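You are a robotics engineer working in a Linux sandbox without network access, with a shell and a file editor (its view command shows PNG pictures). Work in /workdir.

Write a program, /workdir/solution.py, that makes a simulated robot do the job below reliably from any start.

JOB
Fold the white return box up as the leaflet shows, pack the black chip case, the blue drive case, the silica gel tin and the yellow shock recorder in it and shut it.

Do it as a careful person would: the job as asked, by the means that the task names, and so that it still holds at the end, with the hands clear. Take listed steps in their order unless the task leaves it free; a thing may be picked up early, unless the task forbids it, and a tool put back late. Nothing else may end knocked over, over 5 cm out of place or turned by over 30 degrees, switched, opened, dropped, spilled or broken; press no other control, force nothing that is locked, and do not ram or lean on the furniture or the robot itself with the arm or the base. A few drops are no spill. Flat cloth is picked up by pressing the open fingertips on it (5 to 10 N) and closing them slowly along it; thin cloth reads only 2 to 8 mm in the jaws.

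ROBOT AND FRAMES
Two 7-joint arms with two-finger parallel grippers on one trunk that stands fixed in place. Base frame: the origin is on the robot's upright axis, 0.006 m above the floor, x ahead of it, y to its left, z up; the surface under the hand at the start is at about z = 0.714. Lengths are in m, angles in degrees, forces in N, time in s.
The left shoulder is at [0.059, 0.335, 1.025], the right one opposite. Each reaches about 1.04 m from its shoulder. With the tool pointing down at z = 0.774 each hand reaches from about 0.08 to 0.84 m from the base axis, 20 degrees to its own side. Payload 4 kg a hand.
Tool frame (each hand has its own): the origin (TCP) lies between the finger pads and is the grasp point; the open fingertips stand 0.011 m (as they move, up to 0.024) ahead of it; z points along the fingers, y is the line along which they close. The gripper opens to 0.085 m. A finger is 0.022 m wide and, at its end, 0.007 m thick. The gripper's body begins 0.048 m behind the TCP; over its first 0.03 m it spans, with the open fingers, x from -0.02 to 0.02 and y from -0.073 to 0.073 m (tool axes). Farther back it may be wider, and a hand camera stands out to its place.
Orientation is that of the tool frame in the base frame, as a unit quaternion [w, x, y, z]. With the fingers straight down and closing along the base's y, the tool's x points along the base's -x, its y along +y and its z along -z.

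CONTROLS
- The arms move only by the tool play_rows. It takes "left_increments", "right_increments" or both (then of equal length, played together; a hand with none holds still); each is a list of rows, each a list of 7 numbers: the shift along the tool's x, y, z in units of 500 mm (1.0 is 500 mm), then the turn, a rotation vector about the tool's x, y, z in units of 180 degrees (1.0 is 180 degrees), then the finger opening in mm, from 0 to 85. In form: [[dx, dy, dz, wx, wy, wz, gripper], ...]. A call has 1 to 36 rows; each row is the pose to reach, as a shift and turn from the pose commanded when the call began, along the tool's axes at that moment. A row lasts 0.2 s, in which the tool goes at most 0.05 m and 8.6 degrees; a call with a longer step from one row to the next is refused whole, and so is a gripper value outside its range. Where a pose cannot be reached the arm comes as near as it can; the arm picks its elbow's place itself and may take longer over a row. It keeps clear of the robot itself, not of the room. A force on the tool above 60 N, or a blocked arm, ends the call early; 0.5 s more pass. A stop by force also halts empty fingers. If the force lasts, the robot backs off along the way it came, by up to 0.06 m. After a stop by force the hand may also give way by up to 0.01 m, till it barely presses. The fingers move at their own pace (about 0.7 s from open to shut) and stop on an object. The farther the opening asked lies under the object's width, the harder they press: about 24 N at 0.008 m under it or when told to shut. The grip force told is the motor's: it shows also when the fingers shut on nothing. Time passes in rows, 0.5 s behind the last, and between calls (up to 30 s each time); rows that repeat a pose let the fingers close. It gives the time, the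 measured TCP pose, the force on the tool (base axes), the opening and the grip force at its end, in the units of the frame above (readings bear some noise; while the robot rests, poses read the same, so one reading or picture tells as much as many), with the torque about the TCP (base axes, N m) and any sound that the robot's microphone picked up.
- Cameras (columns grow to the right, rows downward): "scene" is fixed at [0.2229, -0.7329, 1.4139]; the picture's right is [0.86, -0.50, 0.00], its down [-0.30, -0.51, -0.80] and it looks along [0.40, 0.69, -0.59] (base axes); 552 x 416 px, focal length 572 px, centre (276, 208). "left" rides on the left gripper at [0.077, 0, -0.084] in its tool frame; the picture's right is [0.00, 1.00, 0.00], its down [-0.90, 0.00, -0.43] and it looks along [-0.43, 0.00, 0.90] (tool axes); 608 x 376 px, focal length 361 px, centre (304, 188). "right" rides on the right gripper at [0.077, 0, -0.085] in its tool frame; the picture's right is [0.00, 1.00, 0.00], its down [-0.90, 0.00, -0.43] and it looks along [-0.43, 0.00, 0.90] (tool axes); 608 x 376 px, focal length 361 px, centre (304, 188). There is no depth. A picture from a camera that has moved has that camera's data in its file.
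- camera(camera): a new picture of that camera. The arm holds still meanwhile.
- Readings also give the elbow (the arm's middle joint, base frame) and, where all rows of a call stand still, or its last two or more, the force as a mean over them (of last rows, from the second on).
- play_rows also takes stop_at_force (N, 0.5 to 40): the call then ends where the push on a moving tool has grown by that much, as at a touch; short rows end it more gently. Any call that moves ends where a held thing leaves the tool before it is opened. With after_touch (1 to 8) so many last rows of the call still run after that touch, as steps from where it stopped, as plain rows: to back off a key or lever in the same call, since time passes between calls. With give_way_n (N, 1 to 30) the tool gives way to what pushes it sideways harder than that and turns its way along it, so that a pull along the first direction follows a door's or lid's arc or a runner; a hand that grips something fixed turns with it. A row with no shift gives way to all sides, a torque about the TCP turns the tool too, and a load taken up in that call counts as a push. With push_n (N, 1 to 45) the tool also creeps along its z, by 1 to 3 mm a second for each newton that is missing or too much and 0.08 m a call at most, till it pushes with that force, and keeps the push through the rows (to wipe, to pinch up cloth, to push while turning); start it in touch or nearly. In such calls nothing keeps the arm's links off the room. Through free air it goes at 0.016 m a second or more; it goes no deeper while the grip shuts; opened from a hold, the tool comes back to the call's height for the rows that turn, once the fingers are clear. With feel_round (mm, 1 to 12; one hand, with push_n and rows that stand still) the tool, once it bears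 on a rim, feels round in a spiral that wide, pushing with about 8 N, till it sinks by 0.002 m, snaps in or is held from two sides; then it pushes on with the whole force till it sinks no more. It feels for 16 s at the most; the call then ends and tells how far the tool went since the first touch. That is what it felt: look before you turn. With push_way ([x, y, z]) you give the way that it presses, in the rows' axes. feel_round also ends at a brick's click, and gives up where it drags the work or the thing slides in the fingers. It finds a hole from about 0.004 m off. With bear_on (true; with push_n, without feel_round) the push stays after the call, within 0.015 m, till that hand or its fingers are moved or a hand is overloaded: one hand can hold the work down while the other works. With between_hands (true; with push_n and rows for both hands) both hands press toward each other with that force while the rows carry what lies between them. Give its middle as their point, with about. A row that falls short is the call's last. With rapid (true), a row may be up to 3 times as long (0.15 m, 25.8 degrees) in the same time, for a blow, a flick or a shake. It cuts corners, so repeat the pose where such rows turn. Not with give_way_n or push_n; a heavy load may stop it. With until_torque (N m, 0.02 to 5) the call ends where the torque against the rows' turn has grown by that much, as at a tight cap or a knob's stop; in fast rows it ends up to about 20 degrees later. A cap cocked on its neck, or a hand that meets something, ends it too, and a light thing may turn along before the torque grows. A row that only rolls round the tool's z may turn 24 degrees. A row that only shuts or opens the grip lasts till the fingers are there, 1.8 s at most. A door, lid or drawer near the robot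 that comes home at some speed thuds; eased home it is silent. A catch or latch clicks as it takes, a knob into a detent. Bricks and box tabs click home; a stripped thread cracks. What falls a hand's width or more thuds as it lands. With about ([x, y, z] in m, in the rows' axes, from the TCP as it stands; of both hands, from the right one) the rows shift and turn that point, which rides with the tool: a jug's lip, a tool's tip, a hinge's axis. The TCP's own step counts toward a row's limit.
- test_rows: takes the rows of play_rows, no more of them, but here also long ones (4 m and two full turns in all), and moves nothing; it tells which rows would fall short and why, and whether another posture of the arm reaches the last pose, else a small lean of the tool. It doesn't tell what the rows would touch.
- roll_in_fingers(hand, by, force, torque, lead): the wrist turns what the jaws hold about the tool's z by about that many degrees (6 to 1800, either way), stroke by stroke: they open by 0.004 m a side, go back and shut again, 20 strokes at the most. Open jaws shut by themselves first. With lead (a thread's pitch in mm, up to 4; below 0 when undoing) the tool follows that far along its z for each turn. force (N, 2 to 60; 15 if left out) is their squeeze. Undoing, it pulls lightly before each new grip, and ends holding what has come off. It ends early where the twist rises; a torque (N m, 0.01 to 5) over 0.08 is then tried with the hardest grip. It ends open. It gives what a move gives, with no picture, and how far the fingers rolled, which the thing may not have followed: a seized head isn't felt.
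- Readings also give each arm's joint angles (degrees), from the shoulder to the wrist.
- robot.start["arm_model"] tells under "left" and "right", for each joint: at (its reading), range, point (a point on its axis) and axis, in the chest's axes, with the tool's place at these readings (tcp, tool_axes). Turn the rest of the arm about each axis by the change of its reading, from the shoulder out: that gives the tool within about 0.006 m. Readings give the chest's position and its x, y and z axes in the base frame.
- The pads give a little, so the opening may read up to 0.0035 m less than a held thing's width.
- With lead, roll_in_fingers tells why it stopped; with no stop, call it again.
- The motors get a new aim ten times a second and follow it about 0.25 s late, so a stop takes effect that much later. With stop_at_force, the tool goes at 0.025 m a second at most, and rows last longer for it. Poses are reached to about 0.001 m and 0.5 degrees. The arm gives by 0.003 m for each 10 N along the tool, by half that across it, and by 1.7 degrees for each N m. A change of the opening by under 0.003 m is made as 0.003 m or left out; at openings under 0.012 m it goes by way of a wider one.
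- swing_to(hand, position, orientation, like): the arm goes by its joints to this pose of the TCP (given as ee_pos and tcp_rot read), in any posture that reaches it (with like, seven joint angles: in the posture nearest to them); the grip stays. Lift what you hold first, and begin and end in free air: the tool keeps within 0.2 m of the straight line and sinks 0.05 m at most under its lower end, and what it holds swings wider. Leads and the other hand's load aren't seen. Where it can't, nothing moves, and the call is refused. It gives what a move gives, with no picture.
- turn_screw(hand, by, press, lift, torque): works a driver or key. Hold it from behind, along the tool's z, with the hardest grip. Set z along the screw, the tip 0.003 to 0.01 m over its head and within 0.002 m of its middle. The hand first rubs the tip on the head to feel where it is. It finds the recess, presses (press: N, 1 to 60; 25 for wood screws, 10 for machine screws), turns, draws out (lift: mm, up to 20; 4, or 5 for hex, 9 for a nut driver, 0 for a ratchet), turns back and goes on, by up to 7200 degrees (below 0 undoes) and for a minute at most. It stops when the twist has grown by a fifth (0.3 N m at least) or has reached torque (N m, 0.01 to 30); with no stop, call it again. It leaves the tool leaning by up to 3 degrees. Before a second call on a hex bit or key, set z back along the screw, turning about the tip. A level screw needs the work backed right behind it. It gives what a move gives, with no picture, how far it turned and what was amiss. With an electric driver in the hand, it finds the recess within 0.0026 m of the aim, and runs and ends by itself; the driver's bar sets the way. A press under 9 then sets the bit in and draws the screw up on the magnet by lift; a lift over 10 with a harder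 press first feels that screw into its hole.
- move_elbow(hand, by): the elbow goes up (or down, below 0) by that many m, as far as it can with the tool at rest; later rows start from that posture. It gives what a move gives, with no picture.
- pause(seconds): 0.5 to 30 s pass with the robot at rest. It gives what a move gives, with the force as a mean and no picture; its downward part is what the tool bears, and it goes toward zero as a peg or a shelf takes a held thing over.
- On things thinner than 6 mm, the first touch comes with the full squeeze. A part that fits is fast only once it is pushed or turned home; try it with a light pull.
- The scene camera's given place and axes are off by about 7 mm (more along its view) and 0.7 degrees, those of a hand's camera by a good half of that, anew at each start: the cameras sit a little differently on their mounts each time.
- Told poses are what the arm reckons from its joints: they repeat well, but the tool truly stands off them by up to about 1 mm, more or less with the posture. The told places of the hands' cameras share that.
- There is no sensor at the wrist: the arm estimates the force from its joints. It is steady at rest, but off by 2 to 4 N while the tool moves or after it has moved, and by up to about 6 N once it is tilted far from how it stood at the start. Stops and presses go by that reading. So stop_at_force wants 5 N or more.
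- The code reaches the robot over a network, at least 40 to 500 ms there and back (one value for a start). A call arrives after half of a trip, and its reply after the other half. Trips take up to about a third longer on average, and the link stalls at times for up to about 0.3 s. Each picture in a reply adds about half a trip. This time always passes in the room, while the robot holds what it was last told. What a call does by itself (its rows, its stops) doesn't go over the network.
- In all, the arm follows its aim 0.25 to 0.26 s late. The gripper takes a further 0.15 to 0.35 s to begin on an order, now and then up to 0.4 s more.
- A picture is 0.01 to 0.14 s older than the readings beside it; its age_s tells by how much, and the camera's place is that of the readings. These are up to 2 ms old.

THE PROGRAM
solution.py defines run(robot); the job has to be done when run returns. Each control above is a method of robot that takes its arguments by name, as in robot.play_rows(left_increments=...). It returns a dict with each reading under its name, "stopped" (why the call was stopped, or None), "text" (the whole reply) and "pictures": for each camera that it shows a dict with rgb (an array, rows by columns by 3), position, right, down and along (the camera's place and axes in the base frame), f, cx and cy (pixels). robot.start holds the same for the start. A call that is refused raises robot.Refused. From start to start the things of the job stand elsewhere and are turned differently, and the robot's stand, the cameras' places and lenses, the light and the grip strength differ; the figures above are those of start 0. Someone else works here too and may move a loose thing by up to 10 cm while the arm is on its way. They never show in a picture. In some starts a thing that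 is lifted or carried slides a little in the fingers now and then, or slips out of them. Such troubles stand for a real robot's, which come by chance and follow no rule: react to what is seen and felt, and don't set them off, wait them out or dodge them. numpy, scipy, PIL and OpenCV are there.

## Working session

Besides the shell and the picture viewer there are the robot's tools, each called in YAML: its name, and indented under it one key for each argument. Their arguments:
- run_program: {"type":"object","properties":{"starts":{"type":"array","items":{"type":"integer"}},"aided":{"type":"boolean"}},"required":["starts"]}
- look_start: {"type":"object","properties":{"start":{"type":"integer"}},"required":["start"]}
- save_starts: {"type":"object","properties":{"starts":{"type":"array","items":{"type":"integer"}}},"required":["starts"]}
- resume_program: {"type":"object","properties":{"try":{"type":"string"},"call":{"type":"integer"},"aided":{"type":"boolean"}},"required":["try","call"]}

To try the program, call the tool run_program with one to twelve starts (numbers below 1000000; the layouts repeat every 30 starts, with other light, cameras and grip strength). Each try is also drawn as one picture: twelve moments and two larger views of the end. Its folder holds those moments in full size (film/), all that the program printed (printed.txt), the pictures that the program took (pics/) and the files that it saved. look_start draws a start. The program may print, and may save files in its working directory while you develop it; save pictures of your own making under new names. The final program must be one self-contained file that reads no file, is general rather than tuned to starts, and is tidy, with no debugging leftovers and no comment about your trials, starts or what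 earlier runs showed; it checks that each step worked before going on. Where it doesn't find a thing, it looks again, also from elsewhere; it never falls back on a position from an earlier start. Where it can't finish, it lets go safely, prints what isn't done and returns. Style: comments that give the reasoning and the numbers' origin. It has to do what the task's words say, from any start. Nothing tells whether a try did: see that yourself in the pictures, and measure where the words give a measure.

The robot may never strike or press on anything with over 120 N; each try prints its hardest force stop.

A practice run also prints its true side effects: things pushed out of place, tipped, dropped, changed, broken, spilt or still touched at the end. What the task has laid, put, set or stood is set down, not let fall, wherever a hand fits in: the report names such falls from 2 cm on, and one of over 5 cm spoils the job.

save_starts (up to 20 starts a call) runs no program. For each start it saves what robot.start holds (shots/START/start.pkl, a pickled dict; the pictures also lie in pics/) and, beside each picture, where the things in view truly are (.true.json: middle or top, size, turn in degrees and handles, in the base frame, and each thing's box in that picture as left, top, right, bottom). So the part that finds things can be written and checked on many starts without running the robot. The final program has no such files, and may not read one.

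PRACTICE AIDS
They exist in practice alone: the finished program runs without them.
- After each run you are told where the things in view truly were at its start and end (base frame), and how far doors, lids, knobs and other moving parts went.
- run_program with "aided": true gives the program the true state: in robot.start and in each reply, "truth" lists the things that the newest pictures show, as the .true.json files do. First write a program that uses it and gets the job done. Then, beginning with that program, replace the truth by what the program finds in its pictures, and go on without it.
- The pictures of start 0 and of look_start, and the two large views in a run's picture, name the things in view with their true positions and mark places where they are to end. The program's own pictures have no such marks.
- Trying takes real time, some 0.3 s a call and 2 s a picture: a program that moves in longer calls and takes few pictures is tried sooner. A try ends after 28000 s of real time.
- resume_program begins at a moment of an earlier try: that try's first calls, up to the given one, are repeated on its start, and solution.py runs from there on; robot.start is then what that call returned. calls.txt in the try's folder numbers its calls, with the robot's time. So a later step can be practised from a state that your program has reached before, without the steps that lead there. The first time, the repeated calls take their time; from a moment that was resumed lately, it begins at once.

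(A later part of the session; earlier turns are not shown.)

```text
truly, parts that move: white return box left side turns from 90 (shut) to 0 (open) degrees: 0 at the start, 0 to 158.4 on the way, 91.4 at the end; white return box right back ear turns from 90 (shut) to 0 (open) degrees: 0 at the start, -69.7 to 161.8 on the way, 92.4 at the end; white return box right side turns from 90 (shut) to 0 (open) degrees: 0 at the start, 0 to 158.1 on the way, 91.3 at the end; white return box left back ear turns from 90 (shut) to 0 (open) degrees: 0 at the start, -70.6 to 161.3 on the way, 92.5 at the end; white return box left front ear turns from 90 (shut) to 0 (open) degrees: -0 at the start, -70.6 to 157.7 on the way, 89.6 at the end; white return box back wall turns from 90 (shut) to 0 (open) degrees: -0 at the start, -0.2 to 90.6 on the way, 87.8 at the end; white return box right front ear turns from 90 (shut) to 0 (open) degrees: -0 at the start, -69.8 to 156 on the way, 89.6 at the end; white return box right lid wing turns from 90 (shut) to 0 (open) degrees: 0 at the start, 0 to 152.5 on the way, 91.2 at the end
The box is folded, packed and shut.

start 185: the program ran to its end; ended at 797 s after 371 calls; force stops 0; side effects: none; picture: runs/079_start185/film.png
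truly, at the start (base frame, m): white return box middle [0.5, 0.042, 0.73], turned -35.0 degrees; black chip case middle [0.585, -0.192, 0.737], turned -80.0 degrees; white return box inside top [0.501, 0.044, 0.731], turned -35.0 degrees; blue drive case middle [0.666, -0.093, 0.737], turned -62.0 degrees; silica gel tin middle [0.781, -0.054, 0.737], turned -138.0 degrees; yellow shock recorder middle [0.785, 0.101, 0.737], turned 10.0 degrees; white return box left back ear middle [0.461, 0.207, 0.73], turned to 0.0 degrees (shut 90.0, open 0.0); white return box back wall middle [0.565, 0.134, 0.73], turned to -0.0 degrees (shut 90.0, open 0.0); white return box left lid wing middle [0.533, 0.292, 0.73], turned to 0.0 degrees (shut 90.0, open 0.0); white return box lid middle [0.626, 0.222, 0.73], turned to -0.0 degrees (shut 90.0, open 0.0); white return box left side middle [0.396, 0.116, 0.73], turned to 0.0 degrees (shut 90.0, open 0.0); white return box right front ear middle [0.539, -0.123, 0.73], turned to -0.0 degrees (shut 90.0, open 0.0); white return box inner wall middle [0.402, -0.096, 0.73], turned to -0.0 degrees (shut 90.0, open 0.0); white return box right back ear middle [0.668, 0.06, 0.73], turned to 0.0 degrees (shut 90.0, open 0.0); white return box wall top middle [0.419, -0.073, 0.73], turned to -0.0 degrees (shut 90.0, open 0.0); white return box lid flap middle [0.686, 0.305, 0.73], turned to 0.0 degrees (shut 90.0, open 0.0)
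truly, at the end (base frame, m): white return box middle [0.453, 0.013, 0.73], turned -62.0 degrees; black chip case middle [0.474, 0.059, 0.74], turned -154.0 degrees; white return box inside top [0.454, 0.014, 0.731], turned -62.0 degrees; blue drive case middle [0.442, -0.039, 0.74], turned -63.0 degrees; silica gel tin middle [0.414, 0.031, 0.74], turned -154.0 degrees; yellow shock recorder middle [0.509, -0.012, 0.74], turned 26.0 degrees; white return box right lid wing middle [0.501, -0.07, 0.76], turned to 91.8 degrees (shut 90.0, open 0.0); white return box lid middle [0.459, 0.016, 0.78], turned to 92.7 degrees (shut 90.0, open 0.0); white return box wall top middle [0.379, -0.026, 0.781], turned to 86.8 degrees (shut 90.0, open 0.0); white return box right side middle [0.5, -0.076, 0.755], turned to 91.5 degrees (shut 90.0, open 0.0); white return box lid flap middle [0.386, -0.022, 0.758], turned to 87.1 degrees (shut 90.0, open 0.0); white return box inner wall middle [0.382, -0.024, 0.756], turned to 92.4 degrees (shut 90.0, open 0.0); white return box front wall middle [0.376, -0.027, 0.755], turned to 89.5 degrees (shut 90.0, open 0.0); white return box right back ear middle [0.559, -0.013, 0.755], turned to 93.1 degrees (shut 90.0, open 0.0); white return box back wall middle [0.53, 0.054, 0.755], turned to 87.8 degrees (shut 90.0, open 0.0); white return box left lid wing middle [0.411, 0.101, 0.76], turned to 90.8 degrees (shut 90.0, open 0.0)
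truly, parts that move: white return box left back ear turns from 90 (shut) to 0 (open) degrees: 0 at the start, -71.2 to 159.2 on the way, 93 at the end; white return box back wall turns from 90 (shut) to 0 (open) degrees: -0 at the start, -0.1 to 90.6 on the way, 87.8 at the end; white return box left lid wing turns from 90 (shut) to 0 (open) degrees: 0 at the start, -0.4 to 151.8 on the way, 90.8 at the end; white return box lid turns from 90 (shut) to 0 (open) degrees: -0 at the start, -0.8 to 92.7 on the way, 92.7 at the end; white return box left side turns from 90 (shut) to 0 (open) degrees: 0 at the start, 0 to 158.6 on the way, 91.5 at the end; white return box right front ear turns from 90 (shut) to 0 (open) degrees: -0 at the start, -70.4 to 154.9 on the way, 89.6 at the end; white return box inner wall turns from 90 (shut) to 0 (open) degrees: -0 at the start, -0 to 110.2 on the way, 92.4 at the end; white return box right back ear turns from 90 (shut) to 0 (open) degrees: 0 at the start, -70.4 to 163.1 on the way, 93.1 at the end
Trouble: stopped in row 13 (right hand): the held thing left the tool; the commanded pose is now the measured one
The box is folded, packed and shut.

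start 186: the program ran to its end; ended at 774 s after 352 calls; force stops 0; side effects: none; picture: runs/079_start186/film.png
truly, at the start (base frame, m): white return box middle [0.568, 0.093, 0.724], turned -99.0 degrees; black chip case middle [0.329, -0.013, 0.731], turned -84.0 degrees; white return box inside top [0.57, 0.092, 0.726], turned -99.0 degrees; blue drive case middle [0.664, -0.119, 0.731], turned 179.0 degrees; silica gel tin middle [0.426, -0.119, 0.731], turned -107.0 degrees; yellow shock recorder middle [0.543, -0.117, 0.732], turned 110.0 degrees; white return box wall top middle [0.429, 0.114, 0.724], turned to -0.0 degrees (shut 90.0, open 0.0); white return box inner wall middle [0.4, 0.118, 0.724], turned to -0.0 degrees (shut 90.0, open 0.0); white return box front wall middle [0.457, 0.11, 0.724], turned to -0.0 degrees (shut 90.0, open 0.0); white return box left front ear middle [0.476, 0.235, 0.724], turned to -0.0 degrees (shut 90.0, open 0.0); folded blue t-shirt middle [0.467, -0.348, 0.752], turned -96.0 degrees; white return box right front ear middle [0.437, -0.016, 0.724], turned to -0.0 degrees (shut 90.0, open 0.0); folded blue t-shirt middle [0.484, -0.345, 0.732], turned -99.0 degrees; white return box left side middle [0.587, 0.218, 0.724], turned to 0.0 degrees (shut 90.0, open 0.0); white return box right side middle [0.549, -0.033, 0.724], turned to 0.0 degrees (shut 90.0, open 0.0); white return box right back ear middle [0.659, -0.05, 0.724], turned to 0.0 degrees (shut 90.0, open 0.0)
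truly, at the end (base frame, m): white return box middle [0.491, 0.078, 0.724], turned -74.0 degrees; black chip case middle [0.476, 0.029, 0.734], turned -75.0 degrees; white return box inside top [0.493, 0.078, 0.726], turned -74.0 degrees; blue drive case middle [0.539, 0.043, 0.734], turned -167.0 degrees; silica gel tin middle [0.456, 0.105, 0.734], turned -75.0 degrees; yellow shock recorder middle [0.522, 0.118, 0.735], turned -167.0 degrees; white return box lid middle [0.498, 0.08, 0.774], turned to 92.9 degrees (shut 90.0, open 0.0); white return box right lid wing middle [0.521, -0.014, 0.754], turned to 92.0 degrees (shut 90.0, open 0.0); white return box wall top middle [0.411, 0.055, 0.775], turned to 85.6 degrees (shut 90.0, open 0.0); white return box right side middle [0.518, -0.019, 0.75], turned to 91.4 degrees (shut 90.0, open 0.0); white return box lid flap middle [0.419, 0.058, 0.752], turned to 86.8 degrees (shut 90.0, open 0.0); white return box inner wall middle [0.414, 0.057, 0.751], turned to 93.6 degrees (shut 90.0, open 0.0); white return box front wall middle [0.408, 0.055, 0.75], turned to 89.5 degrees (shut 90.0, open 0.0); white return box right back ear middle [0.59, 0.03, 0.749], turned to 90.7 degrees (shut 90.0, open 0.0); white return box back wall middle [0.576, 0.101, 0.75], turned to 87.6 degrees (shut 90.0, open 0.0); white return box left lid wing middle [0.469, 0.172, 0.754], turned to 90.8 degrees (shut 90.0, open 0.0)
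truly, parts that move: white return box wall top turns from 90 (shut) to 0 (open) degrees: -0 at the start, -1.7 to 91 on the way, 85.6 at the end; white return box inner wall turns from 90 (shut) to 0 (open) degrees: -0 at the start, -0 to 110.6 on the way, 93.6 at the end; white return box front wall turns from 90 (shut) to 0 (open) degrees: -0 at the start, -0 to 90.5 on the way, 89.5 at the end; white return box left front ear turns from 90 (shut) to 0 (open) degrees: -0 at the start, -72 to 155.8 on the way, 89.6 at the end; white return box right front ear turns from 90 (shut) to 0 (open) degrees: -0 at the start, -68.2 to 158.3 on the way, 89.6 at the end; white return box left side turns from 90 (shut) to 0 (open) degrees: 0 at the start, 0 to 158.8 on the way, 91.5 at the end; white return box right side turns from 90 (shut) to 0 (open) degrees: 0 at the start, 0 to 157.6 on the way, 91.4 at the end; white return box right back ear turns from 90 (shut) to 0 (open) degrees: 0 at the start, -68.2 to 163 on the way, 90.7 at the end
The box is folded, packed and shut.

start 188: the program ran to its end; ended at 821 s after 348 calls; force stops 0; side effects: none; picture: runs/079_start188/film.png
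truly, at the start (base frame, m): white return box middle [0.539, -0.033, 0.731], turned -85.0 degrees; black chip case middle [0.242, -0.051, 0.738], turned -48.0 degrees; white return box inside top [0.54, -0.032, 0.733], turned -85.0 degrees; blue drive case middle [0.336, -0.213, 0.738], turned -149.0 degrees; silica gel tin middle [0.5, -0.235, 0.738], turned -80.0 degrees; yellow shock recorder middle [0.595, -0.239, 0.739], turned 13.0 degrees; white return box left side middle [0.528, 0.094, 0.731], turned to 0.0 degrees (shut 90.0, open 0.0); white return box left back ear middle [0.64, 0.103, 0.731], turned to 0.0 degrees (shut 90.0, open 0.0); white return box left front ear middle [0.416, 0.085, 0.731], turned to -0.0 degrees (shut 90.0, open 0.0); white return box back wall middle [0.651, -0.023, 0.731], turned to -0.0 degrees (shut 90.0, open 0.0); white return box front wall middle [0.427, -0.042, 0.731], turned to -0.0 degrees (shut 90.0, open 0.0); white return box wall top middle [0.398, -0.044, 0.731], turned to -0.0 degrees (shut 90.0, open 0.0); white return box left lid wing middle [0.751, 0.102, 0.731], turned to 0.0 degrees (shut 90.0, open 0.0); folded blue t-shirt middle [0.412, -0.451, 0.759], turned -92.0 degrees; white return box inner wall middle [0.37, -0.047, 0.731], turned to -0.0 degrees (shut 90.0, open 0.0); folded blue t-shirt middle [0.43, -0.447, 0.739], turned -94.0 degrees
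truly, at the end (base frame, m): white return box middle [0.49, -0.014, 0.731], turned -75.0 degrees; black chip case middle [0.541, -0.049, 0.741], turned -78.0 degrees; white return box inside top [0.492, -0.014, 0.733], turned -75.0 degrees; blue drive case middle [0.46, 0.013, 0.741], turned -78.0 degrees; silica gel tin middle [0.526, 0.026, 0.741], turned -78.0 degrees; yellow shock recorder middle [0.475, -0.062, 0.742], turned 104.0 degrees; white return box lid middle [0.497, -0.013, 0.781], turned to 92.9 degrees (shut 90.0, open 0.0); white return box right lid wing middle [0.52, -0.106, 0.761], turned to 91.7 degrees (shut 90.0, open 0.0); white return box wall top middle [0.41, -0.037, 0.783], turned to 86.6 degrees (shut 90.0, open 0.0); white return box right side middle [0.517, -0.112, 0.757], turned to 91.4 degrees (shut 90.0, open 0.0); white return box lid flap middle [0.418, -0.034, 0.759], turned to 86.9 degrees (shut 90.0, open 0.0); white return box inner wall middle [0.414, -0.036, 0.758], turned to 92.6 degrees (shut 90.0, open 0.0); white return box front wall middle [0.407, -0.038, 0.757], turned to 89.5 degrees (shut 90.0, open 0.0); white return box right back ear middle [0.589, -0.062, 0.756], turned to 92.2 degrees (shut 90.0, open 0.0); white return box back wall middle [0.575, 0.009, 0.757], turned to 87.8 degrees (shut 90.0, open 0.0); white return box left lid wing middle [0.469, 0.08, 0.761], turned to 91.3 degrees (shut 90.0, open 0.0)
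truly, parts that move: white return box left side turns from 90 (shut) to 0 (open) degrees: 0 at the start, 0 to 158.7 on the way, 91.4 at the end; white return box left back ear turns from 90 (shut) to 0 (open) degrees: 0 at the start, -71.6 to 160.4 on the way, 92.1 at the end; white return box left front ear turns from 90 (shut) to 0 (open) degrees: -0 at the start, -71.7 to 157.4 on the way, 89.6 at the end; white return box back wall turns from 90 (shut) to 0 (open) degrees: -0 at the start, -0.5 to 90.6 on the way, 87.8 at the end; white return box front wall turns from 90 (shut) to 0 (open) degrees: -0 at the start, -0 to 90.5 on the way, 89.5 at the end; white return box wall top turns from 90 (shut) to 0 (open) degrees: -0 at the start, -1.5 to 92.2 on the way, 86.6 at the end; white return box left lid wing turns from 90 (shut) to 0 (open) degrees: 0 at the start, -0.2 to 152.6 on the way, 91.3 at the end; white return box inner wall turns from 90 (shut) to 0 (open) degrees: -0 at the start, -0 to 109.8 on the way, 92.6 at the end
The box is folded, packed and shut.

start 194: the program ran to its end; ended at 879 s after 362 calls; force stops 0; side effects: none; picture: runs/079_start194/film.png
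truly, at the start (base frame, m): white return box middle [0.39, 0.091, 0.729], turned -100.0 degrees; black chip case middle [0.361, -0.172, 0.736], turned 110.0 degrees; white return box inside top [0.391, 0.091, 0.731], turned -100.0 degrees; blue drive case middle [0.597, -0.115, 0.736], turned 171.0 degrees; silica gel tin middle [0.699, -0.074, 0.736], turned -60.0 degrees; yellow shock recorder middle [0.474, -0.137, 0.737], turned 74.0 degrees; white return box left back ear middle [0.522, 0.197, 0.729], turned to 0.0 degrees (shut 90.0, open 0.0); white return box back wall middle [0.5, 0.072, 0.729], turned to 0.0 degrees (shut 90.0, open 0.0); white return box left lid wing middle [0.629, 0.167, 0.729], turned to 0.0 degrees (shut 90.0, open 0.0); white return box lid middle [0.605, 0.053, 0.729], turned to -0.0 degrees (shut 90.0, open 0.0); white return box left side middle [0.412, 0.217, 0.729], turned to 0.0 degrees (shut 90.0, open 0.0); folded blue t-shirt middle [0.586, -0.352, 0.757], turned -76.0 degrees; folded blue t-shirt middle [0.601, -0.344, 0.737], turned -78.0 degrees; white return box right back ear middle [0.477, -0.053, 0.729], turned to 0.0 degrees (shut 90.0, open 0.0); white return box right lid wing middle [0.588, -0.063, 0.729], turned to 0.0 degrees (shut 90.0, open 0.0); white return box lid flap middle [0.706, 0.035, 0.729], turned to -0.0 degrees (shut 90.0, open 0.0)
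truly, at the end (base frame, m): white return box middle [0.439, 0.1, 0.729], turned -77.0 degrees; black chip case middle [0.404, 0.13, 0.739], turned 101.0 degrees; white return box inside top [0.441, 0.1, 0.731], turned -77.0 degrees; blue drive case middle [0.47, 0.138, 0.739], turned -171.0 degrees; silica gel tin middle [0.42, 0.053, 0.739], turned -48.0 degrees; yellow shock recorder middle [0.484, 0.062, 0.74], turned 8.0 degrees; white return box right lid wing middle [0.465, 0.006, 0.761], turned to 90.8 degrees (shut 90.0, open 0.0); white return box lid middle [0.446, 0.101, 0.78], turned to 92.3 degrees (shut 90.0, open 0.0); white return box right side middle [0.462, 0.001, 0.755], turned to 91.3 degrees (shut 90.0, open 0.0); white return box wall top middle [0.358, 0.081, 0.781], turned to 88.3 degrees (shut 90.0, open 0.0); white return box right back ear middle [0.535, 0.048, 0.754], turned to 92.5 degrees (shut 90.0, open 0.0); white return box lid flap middle [0.366, 0.083, 0.759], turned to 87.4 degrees (shut 90.0, open 0.0); white return box inner wall middle [0.362, 0.082, 0.756], turned to 90.9 degrees (shut 90.0, open 0.0); white return box front wall middle [0.355, 0.08, 0.755], turned to 89.4 degrees (shut 90.0, open 0.0); white return box back wall middle [0.525, 0.12, 0.755], turned to 87.8 degrees (shut 90.0, open 0.0); white return box left lid wing middle [0.421, 0.195, 0.761], turned to 91.4 degrees (shut 90.0, open 0.0)
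truly, parts that move: white return box left back ear turns from 90 (shut) to 0 (open) degrees: 0 at the start, -72.1 to 160.3 on the way, 92.5 at the end; white return box back wall turns from 90 (shut) to 0 (open) degrees: 0 at the start, -0.7 to 90.7 on the way, 87.8 at the end; white return box left lid wing turns from 90 (shut) to 0 (open) degrees: 0 at the start, -0.2 to 152.9 on the way, 91.4 at the end; white return box lid turns from 90 (shut) to 0 (open) degrees: -0 at the start, -0.8 to 92.3 on the way, 92.3 at the end; white return box left side turns from 90 (shut) to 0 (open) degrees: 0 at the start, 0 to 158.9 on the way, 91.4 at the end; white return box right back ear turns from 90 (shut) to 0 (open) degrees: 0 at the start, -70.5 to 163.4 on the way, 92.5 at the end; white return box right lid wing turns from 90 (shut) to 0 (open) degrees: 0 at the start, 0 to 152 on the way, 90.8 at the end; white return box lid flap turns from 90 (shut) to 0 (open) degrees: -0 at the start, -39.8 to 108.4 on the way, 87.4 at the end
The box is folded, packed and shut.

start 195: the program ran to its end; ended at 779 s after 365 calls; force stops 0; side effects: none; picture: runs/079_start195/film.png
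truly, at the start (base frame, m): white return box middle [0.623, 0.098, 0.716], turned -24.0 degrees; black chip case middle [0.659, -0.163, 0.723], turned -38.0 degrees; white return box inside top [0.624, 0.099, 0.717], turned -24.0 degrees; blue drive case middle [0.745, -0.102, 0.723], turned -124.0 degrees; silica gel tin middle [0.789, -0.023, 0.723], turned -11.0 degrees; yellow shock recorder middle [0.835, 0.063, 0.723], turned -149.0 degrees; white return box inner wall middle [0.553, -0.057, 0.716], turned to -0.0 degrees (shut 90.0, open 0.0); white return box wall top middle [0.565, -0.031, 0.716], turned to -0.0 degrees (shut 90.0, open 0.0); white return box front wall middle [0.577, -0.005, 0.716], turned to -0.0 degrees (shut 90.0, open 0.0); white return box left side middle [0.507, 0.15, 0.716], turned to 0.0 degrees (shut 90.0, open 0.0); white return box left back ear middle [0.553, 0.252, 0.716], turned to 0.0 degrees (shut 90.0, open 0.0); white return box right front ear middle [0.693, -0.057, 0.716], turned to -0.0 degrees (shut 90.0, open 0.0); white return box left front ear middle [0.461, 0.047, 0.716], turned to -0.0 degrees (shut 90.0, open 0.0); white return box back wall middle [0.669, 0.2, 0.716], turned to -0.0 degrees (shut 90.0, open 0.0); white return box left lid wing middle [0.608, 0.349, 0.716], turned to 0.0 degrees (shut 90.0, open 0.0); white return box lid middle [0.713, 0.298, 0.716], turned to 0.0 degrees (shut 90.0, open 0.0)
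truly, at the end (base frame, m): white return box middle [0.475, -0.025, 0.716], turned -61.0 degrees; black chip case middle [0.434, -0.005, 0.726], turned -63.0 degrees; white return box inside top [0.477, -0.024, 0.717], turned -61.0 degrees; blue drive case middle [0.496, 0.025, 0.726], turned -153.0 degrees; silica gel tin middle [0.469, -0.076, 0.726], turned -30.0 degrees; yellow shock recorder middle [0.53, -0.044, 0.726], turned -153.0 degrees; white return box lid middle [0.482, -0.021, 0.766], turned to 92.8 degrees (shut 90.0, open 0.0); white return box right lid wing middle [0.525, -0.107, 0.746], turned to 91.3 degrees (shut 90.0, open 0.0); white return box wall top middle [0.402, -0.065, 0.767], turned to 86.4 degrees (shut 90.0, open 0.0); white return box right side middle [0.524, -0.113, 0.741], turned to 91.4 degrees (shut 90.0, open 0.0); white return box lid flap middle [0.41, -0.061, 0.744], turned to 87.0 degrees (shut 90.0, open 0.0); white return box inner wall middle [0.406, -0.063, 0.742], turned to 92.8 degrees (shut 90.0, open 0.0); white return box front wall middle [0.399, -0.067, 0.741], turned to 89.5 degrees (shut 90.0, open 0.0); white return box right back ear middle [0.582, -0.048, 0.74], turned to 91.8 degrees (shut 90.0, open 0.0); white return box back wall middle [0.552, 0.018, 0.741], turned to 87.7 degrees (shut 90.0, open 0.0); white return box left lid wing middle [0.432, 0.062, 0.746], turned to 91.6 degrees (shut 90.0, open 0.0)
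truly, parts that move: white return box inner wall turns from 90 (shut) to 0 (open) degrees: -0 at the start, -0 to 110.9 on the way, 92.8 at the end; white return box wall top turns from 90 (shut) to 0 (open) degrees: -0 at the start, -4.3 to 91.2 on the way, 86.4 at the end; white return box front wall turns from 90 (shut) to 0 (open) degrees: -0 at the start, -0.1 to 90.5 on the way, 89.5 at the end; white return box left side turns from 90 (shut) to 0 (open) degrees: 0 at the start, 0 to 158.4 on the way, 91.5 at the end; white return box left back ear turns from 90 (shut) to 0 (open) degrees: 0 at the start, -70.6 to 160.8 on the way, 91.9 at the end; white return box right front ear turns from 90 (shut) to 0 (open) degrees: -0 at the start, -69.3 to 156.6 on the way, 89.6 at the end; white return box left front ear turns from 90 (shut) to 0 (open) degrees: -0 at the start, -70.7 to 156 on the way, 89.6 at the end; white return box back wall turns from 90 (shut) to 0 (open) degrees: -0 at the start, -0.2 to 90.6 on the way, 87.7 at the end
The box is folded, packed and shut.

start 197: the program ran to its end; ended at 859 s after 350 calls; force stops 0; side effects: none; picture: runs/079_start197/film.png
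truly, at the start (base frame, m): white return box middle [0.47, 0.129, 0.715], turned -78.0 degrees; black chip case middle [0.406, -0.107, 0.722], turned 152.0 degrees; white return box inside top [0.472, 0.13, 0.716], turned -78.0 degrees; blue drive case middle [0.505, -0.125, 0.722], turned 37.0 degrees; silica gel tin middle [0.59, -0.08, 0.722], turned 53.0 degrees; yellow shock recorder middle [0.66, -0.059, 0.722], turned -79.0 degrees; white return box left side middle [0.444, 0.254, 0.715], turned to 0.0 degrees (shut 90.0, open 0.0); white return box left back ear middle [0.554, 0.276, 0.715], turned to 0.0 degrees (shut 90.0, open 0.0); folded blue t-shirt middle [0.583, -0.354, 0.743], turned -81.0 degrees; white return box back wall middle [0.58, 0.152, 0.715], turned to -0.0 degrees (shut 90.0, open 0.0); folded blue t-shirt middle [0.599, -0.346, 0.722], turned -84.0 degrees; white return box left front ear middle [0.334, 0.231, 0.715], turned to -0.0 degrees (shut 90.0, open 0.0); white return box left lid wing middle [0.664, 0.289, 0.715], turned to 0.0 degrees (shut 90.0, open 0.0); white return box front wall middle [0.36, 0.106, 0.715], turned to -0.0 degrees (shut 90.0, open 0.0); white return box lid middle [0.685, 0.174, 0.715], turned to 0.0 degrees (shut 90.0, open 0.0); white return box wall top middle [0.332, 0.1, 0.715], turned to -0.0 degrees (shut 90.0, open 0.0)
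truly, at the end (base frame, m): white return box middle [0.45, 0.116, 0.715], turned -72.0 degrees; black chip case middle [0.434, 0.067, 0.725], turned -162.0 degrees; white return box inside top [0.452, 0.117, 0.716], turned -72.0 degrees; blue drive case middle [0.413, 0.14, 0.725], turned 107.0 degrees; silica gel tin middle [0.476, 0.16, 0.725], turned 45.0 degrees; yellow shock recorder middle [0.499, 0.085, 0.725], turned -164.0 degrees; white return box right lid wing middle [0.483, 0.025, 0.745], turned to 91.5 degrees (shut 90.0, open 0.0); white return box lid middle [0.457, 0.118, 0.765], turned to 92.9 degrees (shut 90.0, open 0.0); white return box wall top middle [0.371, 0.091, 0.766], turned to 86.2 degrees (shut 90.0, open 0.0); white return box right side middle [0.481, 0.02, 0.74], turned to 91.5 degrees (shut 90.0, open 0.0); white return box lid flap middle [0.378, 0.093, 0.743], turned to 86.9 degrees (shut 90.0, open 0.0); white return box inner wall middle [0.374, 0.092, 0.741], turned to 93.0 degrees (shut 90.0, open 0.0); white return box front wall middle [0.367, 0.09, 0.74], turned to 89.5 degrees (shut 90.0, open 0.0); white return box right back ear middle [0.55, 0.072, 0.739], turned to 91.8 degrees (shut 90.0, open 0.0); white return box back wall middle [0.534, 0.143, 0.74], turned to 87.7 degrees (shut 90.0, open 0.0); white return box left lid wing middle [0.425, 0.209, 0.745], turned to 91.7 degrees (shut 90.0, open 0.0)
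truly, parts that move: white return box left side turns from 90 (shut) to 0 (open) degrees: 0 at the start, 0 to 158.1 on the way, 91.5 at the end; white return box left back ear turns from 90 (shut) to 0 (open) degrees: 0 at the start, -69.5 to 160.4 on the way, 91.8 at the end; white return box back wall turns from 90 (shut) to 0 (open) degrees: -0 at the start, -0.9 to 90.6 on the way, 87.7 at the end; white return box left front ear turns from 90 (shut) to 0 (open) degrees: -0 at the start, -69.6 to 155.6 on the way, 89.6 at the end; white return box left lid wing turns from 90 (shut) to 0 (open) degrees: 0 at the start, -0.6 to 153.3 on the way, 91.7 at the end; white return box front wall turns from 90 (shut) to 0 (open) degrees: -0 at the start, -0 to 90.5 on the way, 89.5 at the end; white return box lid turns from 90 (shut) to 0 (open) degrees: 0 at the start, -0.7 to 92.9 on the way, 92.9 at the end; white return box wall top turns from 90 (shut) to 0 (open) degrees: -0 at the start, -3.2 to 90.7 on the way, 86.2 at the end
The box is folded, packed and shut.

start 198: the program ran to its end; ended at 841 s after 368 calls; force stops 0; side effects: none; picture: runs/079_start198/film.png
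truly, at the start (base frame, m): white return box middle [0.419, 0.103, 0.719], turned -79.0 degrees; black chip case middle [0.414, -0.125, 0.726], turned -158.0 degrees; white return box inside top [0.421, 0.103, 0.72], turned -79.0 degrees; blue drive case middle [0.502, -0.097, 0.726], turned -20.0 degrees; silica gel tin middle [0.596, -0.11, 0.726], turned -88.0 degrees; yellow shock recorder middle [0.675, -0.042, 0.726], turned -167.0 degrees; folded blue t-shirt middle [0.626, -0.326, 0.747], turned -79.0 degrees; white return box right side middle [0.444, -0.022, 0.719], turned to 0.0 degrees (shut 90.0, open 0.0); folded blue t-shirt middle [0.642, -0.317, 0.726], turned -81.0 degrees; white return box back wall middle [0.529, 0.125, 0.719], turned to -0.0 degrees (shut 90.0, open 0.0); white return box left back ear middle [0.504, 0.249, 0.719], turned to 0.0 degrees (shut 90.0, open 0.0); white return box right back ear middle [0.554, 0.0, 0.719], turned to 0.0 degrees (shut 90.0, open 0.0); white return box left side middle [0.394, 0.227, 0.719], turned to 0.0 degrees (shut 90.0, open 0.0); white return box left lid wing middle [0.615, 0.261, 0.719], turned to 0.0 degrees (shut 90.0, open 0.0); white return box lid middle [0.634, 0.145, 0.719], turned to -0.0 degrees (shut 90.0, open 0.0); white return box right front ear middle [0.334, -0.044, 0.719], turned to -0.0 degrees (shut 90.0, open 0.0)
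truly, at the end (base frame, m): white return box middle [0.452, 0.103, 0.719], turned -75.0 degrees; black chip case middle [0.487, 0.144, 0.729], turned -166.0 degrees; white return box inside top [0.454, 0.103, 0.72], turned -75.0 degrees; blue drive case middle [0.435, 0.057, 0.729], turned -76.0 degrees; silica gel tin middle [0.421, 0.131, 0.729], turned -79.0 degrees; yellow shock recorder middle [0.502, 0.068, 0.729], turned -168.0 degrees; white return box right lid wing middle [0.481, 0.011, 0.749], turned to 91.4 degrees (shut 90.0, open 0.0); white return box lid middle [0.459, 0.105, 0.769], turned to 92.6 degrees (shut 90.0, open 0.0); white return box right side middle [0.479, 0.006, 0.745], turned to 91.4 degrees (shut 90.0, open 0.0); white return box wall top middle [0.372, 0.081, 0.77], turned to 88.6 degrees (shut 90.0, open 0.0); white return box right back ear middle [0.55, 0.055, 0.744], turned to 93.2 degrees (shut 90.0, open 0.0); white return box lid flap middle [0.379, 0.083, 0.747], turned to 87.2 degrees (shut 90.0, open 0.0); white return box inner wall middle [0.375, 0.082, 0.745], turned to 90.6 degrees (shut 90.0, open 0.0); white return box front wall middle [0.368, 0.08, 0.745], turned to 89.4 degrees (shut 90.0, open 0.0); white return box back wall middle [0.536, 0.126, 0.745], turned to 87.8 degrees (shut 90.0, open 0.0); white return box left lid wing middle [0.43, 0.197, 0.749], turned to 91.5 degrees (shut 90.0, open 0.0)
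truly, parts that move: white return box right side turns from 90 (shut) to 0 (open) degrees: 0 at the start, 0 to 159.1 on the way, 91.4 at the end; white return box back wall turns from 90 (shut) to 0 (open) degrees: -0 at the start, -0.1 to 90.6 on the way, 87.8 at the end; white return box left back ear turns from 90 (shut) to 0 (open) degrees: 0 at the start, -69.2 to 161.7 on the way, 93.2 at the end; white return box right back ear turns from 90 (shut) to 0 (open) degrees: 0 at the start, -72.9 to 163.1 on the way, 93.2 at the end; white return box left side turns from 90 (shut) to 0 (open) degrees: 0 at the start, 0 to 158 on the way, 91.5 at the end; white return box left lid wing turns from 90 (shut) to 0 (open) degrees: 0 at the start, -0.5 to 153 on the way, 91.5 at the end; white return box lid turns from 90 (shut) to 0 (open) degrees: -0 at the start, -0.7 to 92.6 on the way, 92.6 at the end; white return box right front ear turns from 90 (shut) to 0 (open) degrees: -0 at the start, -73 to 158 on the way, 89.6 at the end
The box is folded, packed and shut.

start 202: the program ran to its end; ended at 1318 s after 589 calls; force stops 0; side effects: none; picture: runs/079_start202/film.png
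truly, at the start (base frame, m): white return box middle [0.4, 0.24, 0.719], turned -66.0 degrees; black chip case middle [0.457, 0.031, 0.726], turned -63.0 degrees; white return box inside top [0.402, 0.241, 0.721], turned -66.0 degrees; blue drive case middle [0.717, 0.155, 0.726], turned 107.0 degrees; silica gel tin middle [0.541, 0.065, 0.726], turned 43.0 degrees; yellow shock recorder middle [0.65, 0.11, 0.727], turned -58.0 degrees; folded blue t-shirt middle [0.6, -0.161, 0.747], turned -74.0 degrees; folded blue t-shirt middle [0.616, -0.151, 0.727], turned -76.0 degrees; white return box left lid wing middle [0.557, 0.437, 0.719], turned to 0.0 degrees (shut 90.0, open 0.0); white return box left back ear middle [0.451, 0.401, 0.719], turned to 0.0 degrees (shut 90.0, open 0.0); white return box lid middle [0.601, 0.328, 0.719], turned to 0.0 degrees (shut 90.0, open 0.0); white return box back wall middle [0.503, 0.285, 0.719], turned to -0.0 degrees (shut 90.0, open 0.0); white return box lid flap middle [0.695, 0.369, 0.719], turned to 0.0 degrees (shut 90.0, open 0.0); white return box left side middle [0.349, 0.357, 0.719], turned to 0.0 degrees (shut 90.0, open 0.0); white return box right side middle [0.451, 0.124, 0.719], turned to 0.0 degrees (shut 90.0, open 0.0); white return box right front ear middle [0.348, 0.079, 0.719], turned to -0.0 degrees (shut 90.0, open 0.0)
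truly, at the end (base frame, m): white return box middle [0.402, 0.114, 0.719], turned -49.0 degrees; black chip case middle [0.407, 0.066, 0.729], turned -51.0 degrees; white return box inside top [0.404, 0.115, 0.721], turned -49.0 degrees; blue drive case middle [0.357, 0.13, 0.729], turned 127.0 degrees; silica gel tin middle [0.46, 0.108, 0.729], turned 66.0 degrees; yellow shock recorder middle [0.415, 0.17, 0.73], turned 36.0 degrees; white return box left lid wing middle [0.432, 0.268, 0.843], turned to 91.1 degrees (shut 90.0, open 0.0); white return box lid flap middle [0.512, 0.208, 0.927], turned to 64.0 degrees (shut 90.0, open 0.0); white return box lid middle [0.51, 0.207, 0.835], turned to 31.3 degrees (shut 90.0, open 0.0); white return box left back ear middle [0.416, 0.222, 0.744], turned to 94.6 degrees (shut 90.0, open 0.0); folded blue t-shirt middle [0.6, -0.161, 0.747], turned -74.0 degrees; white return box right side middle [0.468, 0.038, 0.745], turned to 91.2 degrees (shut 90.0, open 0.0); white return box wall top middle [0.339, 0.059, 0.77], turned to 89.2 degrees (shut 90.0, open 0.0); white return box left side middle [0.336, 0.19, 0.745], turned to 91.5 degrees (shut 90.0, open 0.0); folded blue t-shirt middle [0.616, -0.151, 0.727], turned -76.0 degrees; white return box back wall middle [0.482, 0.182, 0.738], turned to 45.1 degrees (shut 90.0, open 0.0)
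truly, parts that move: white return box left lid wing turns from 90 (shut) to 0 (open) degrees: 0 at the start, -0.3 to 152.5 on the way, 91.1 at the end; white return box left back ear turns from 90 (shut) to 0 (open) degrees: 0 at the start, -70.9 to 161.4 on the way, 94.6 at the end; white return box lid turns from 90 (shut) to 0 (open) degrees: 0 at the start, -0.8 to 61.5 on the way, 31.3 at the end; white return box back wall turns from 90 (shut) to 0 (open) degrees: -0 at the start, -0.6 to 90.7 on the way, 45.1 at the end; white return box lid flap turns from 90 (shut) to 0 (open) degrees: 0 at the start, -40.7 to 109.3 on the way, 64 at the end; white return box left side turns from 90 (shut) to 0 (open) degrees: 0 at the start, 0 to 158.5 on the way, 91.5 at the end; white return box right side turns from 90 (shut) to 0 (open) degrees: 0 at the start, 0 to 158.1 on the way, 91.2 at the end; white return box right front ear turns from 90 (shut) to 0 (open) degrees: -0 at the start, -69.8 to 158.1 on the way, 89.6 at the end
Trouble: the blue drive case is not where it should be
Trouble: the right back ear stands at 86 degrees
Trouble: out of reach
Trouble: the right jaws have missed the card
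Trouble: out of reach
Trouble: the left arm cannot get there
Not done: shutting the lid

start 204: the program ran to its end; ended at 942 s after 365 calls; force stops 0; side effects: none; picture: runs/079_start204/film.png
truly, at the start (base frame, m): white return box middle [0.544, 0.075, 0.724], turned -23.0 degrees; black chip case middle [0.617, -0.181, 0.731], turned -46.0 degrees; white return box inside top [0.545, 0.076, 0.726], turned -23.0 degrees; blue drive case middle [0.684, -0.085, 0.731], turned -37.0 degrees; silica gel tin middle [0.724, -0.028, 0.731], turned -37.0 degrees; yellow shock recorder middle [0.781, 0.084, 0.732], turned -175.0 degrees; white return box left back ear middle [0.472, 0.228, 0.724], turned to 0.0 degrees (shut 90.0, open 0.0); white return box inner wall middle [0.477, -0.081, 0.724], turned to -0.0 degrees (shut 90.0, open 0.0); white return box wall top middle [0.488, -0.055, 0.724], turned to -0.0 degrees (shut 90.0, open 0.0); white return box back wall middle [0.589, 0.178, 0.724], turned to -0.0 degrees (shut 90.0, open 0.0); white return box left side middle [0.428, 0.125, 0.724], turned to 0.0 degrees (shut 90.0, open 0.0); white return box right front ear middle [0.616, -0.079, 0.724], turned to -0.0 degrees (shut 90.0, open 0.0); white return box left lid wing middle [0.525, 0.325, 0.724], turned to 0.0 degrees (shut 90.0, open 0.0); white return box front wall middle [0.5, -0.028, 0.724], turned to -0.0 degrees (shut 90.0, open 0.0); white return box lid middle [0.631, 0.276, 0.724], turned to 0.0 degrees (shut 90.0, open 0.0); white return box right back ear middle [0.705, 0.127, 0.724], turned to 0.0 degrees (shut 90.0, open 0.0)
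truly, at the end (base frame, m): white return box middle [0.427, 0.028, 0.724], turned -61.0 degrees; black chip case middle [0.483, 0.01, 0.734], turned -64.0 degrees; white return box inside top [0.429, 0.029, 0.726], turned -61.0 degrees; blue drive case middle [0.382, 0.05, 0.734], turned -62.0 degrees; silica gel tin middle [0.421, -0.019, 0.734], turned -61.0 degrees; yellow shock recorder middle [0.445, 0.078, 0.735], turned -154.0 degrees; white return box lid middle [0.434, 0.031, 0.774], turned to 93.1 degrees (shut 90.0, open 0.0); white return box right lid wing middle [0.477, -0.055, 0.754], turned to 91.4 degrees (shut 90.0, open 0.0); white return box wall top middle [0.354, -0.012, 0.775], turned to 89.0 degrees (shut 90.0, open 0.0); white return box right side middle [0.476, -0.061, 0.75], turned to 91.4 degrees (shut 90.0, open 0.0); white return box lid flap middle [0.361, -0.009, 0.752], turned to 86.6 degrees (shut 90.0, open 0.0); white return box inner wall middle [0.358, -0.011, 0.75], turned to 90.2 degrees (shut 90.0, open 0.0); white return box front wall middle [0.351, -0.014, 0.75], turned to 89.4 degrees (shut 90.0, open 0.0); white return box right back ear middle [0.535, 0.004, 0.749], turned to 91.3 degrees (shut 90.0, open 0.0); white return box back wall middle [0.504, 0.07, 0.75], turned to 87.7 degrees (shut 90.0, open 0.0); white return box left back ear middle [0.465, 0.131, 0.749], turned to 91.3 degrees (shut 90.0, open 0.0)
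truly, parts that move: white return box left back ear turns from 90 (shut) to 0 (open) degrees: 0 at the start, -72.8 to 157.2 on the way, 91.3 at the end; white return box inner wall turns from 90 (shut) to 0 (open) degrees: -0 at the start, -0 to 110.7 on the way, 90.2 at the end; white return box wall top turns from 90 (shut) to 0 (open) degrees: -0 at the start, -5.6 to 93 on the way, 89 at the end; white return box back wall turns from 90 (shut) to 0 (open) degrees: -0 at the start, -0.2 to 90.6 on the way, 87.7 at the end; white return box left side turns from 90 (shut) to 0 (open) degrees: 0 at the start, 0 to 159.1 on the way, 91.5 at the end; white return box right front ear turns from 90 (shut) to 0 (open) degrees: -0 at the start, -72.9 to 157 on the way, 89.6 at the end; white return box left lid wing turns from 90 (shut) to 0 (open) degrees: 0 at the start, 0 to 152 on the way, 90.9 at the end; white return box front wall turns from 90 (shut) to 0 (open) degrees: -0 at the start, -0 to 90.5 on the way, 89.4 at the end
The box is folded, packed and shut.
```

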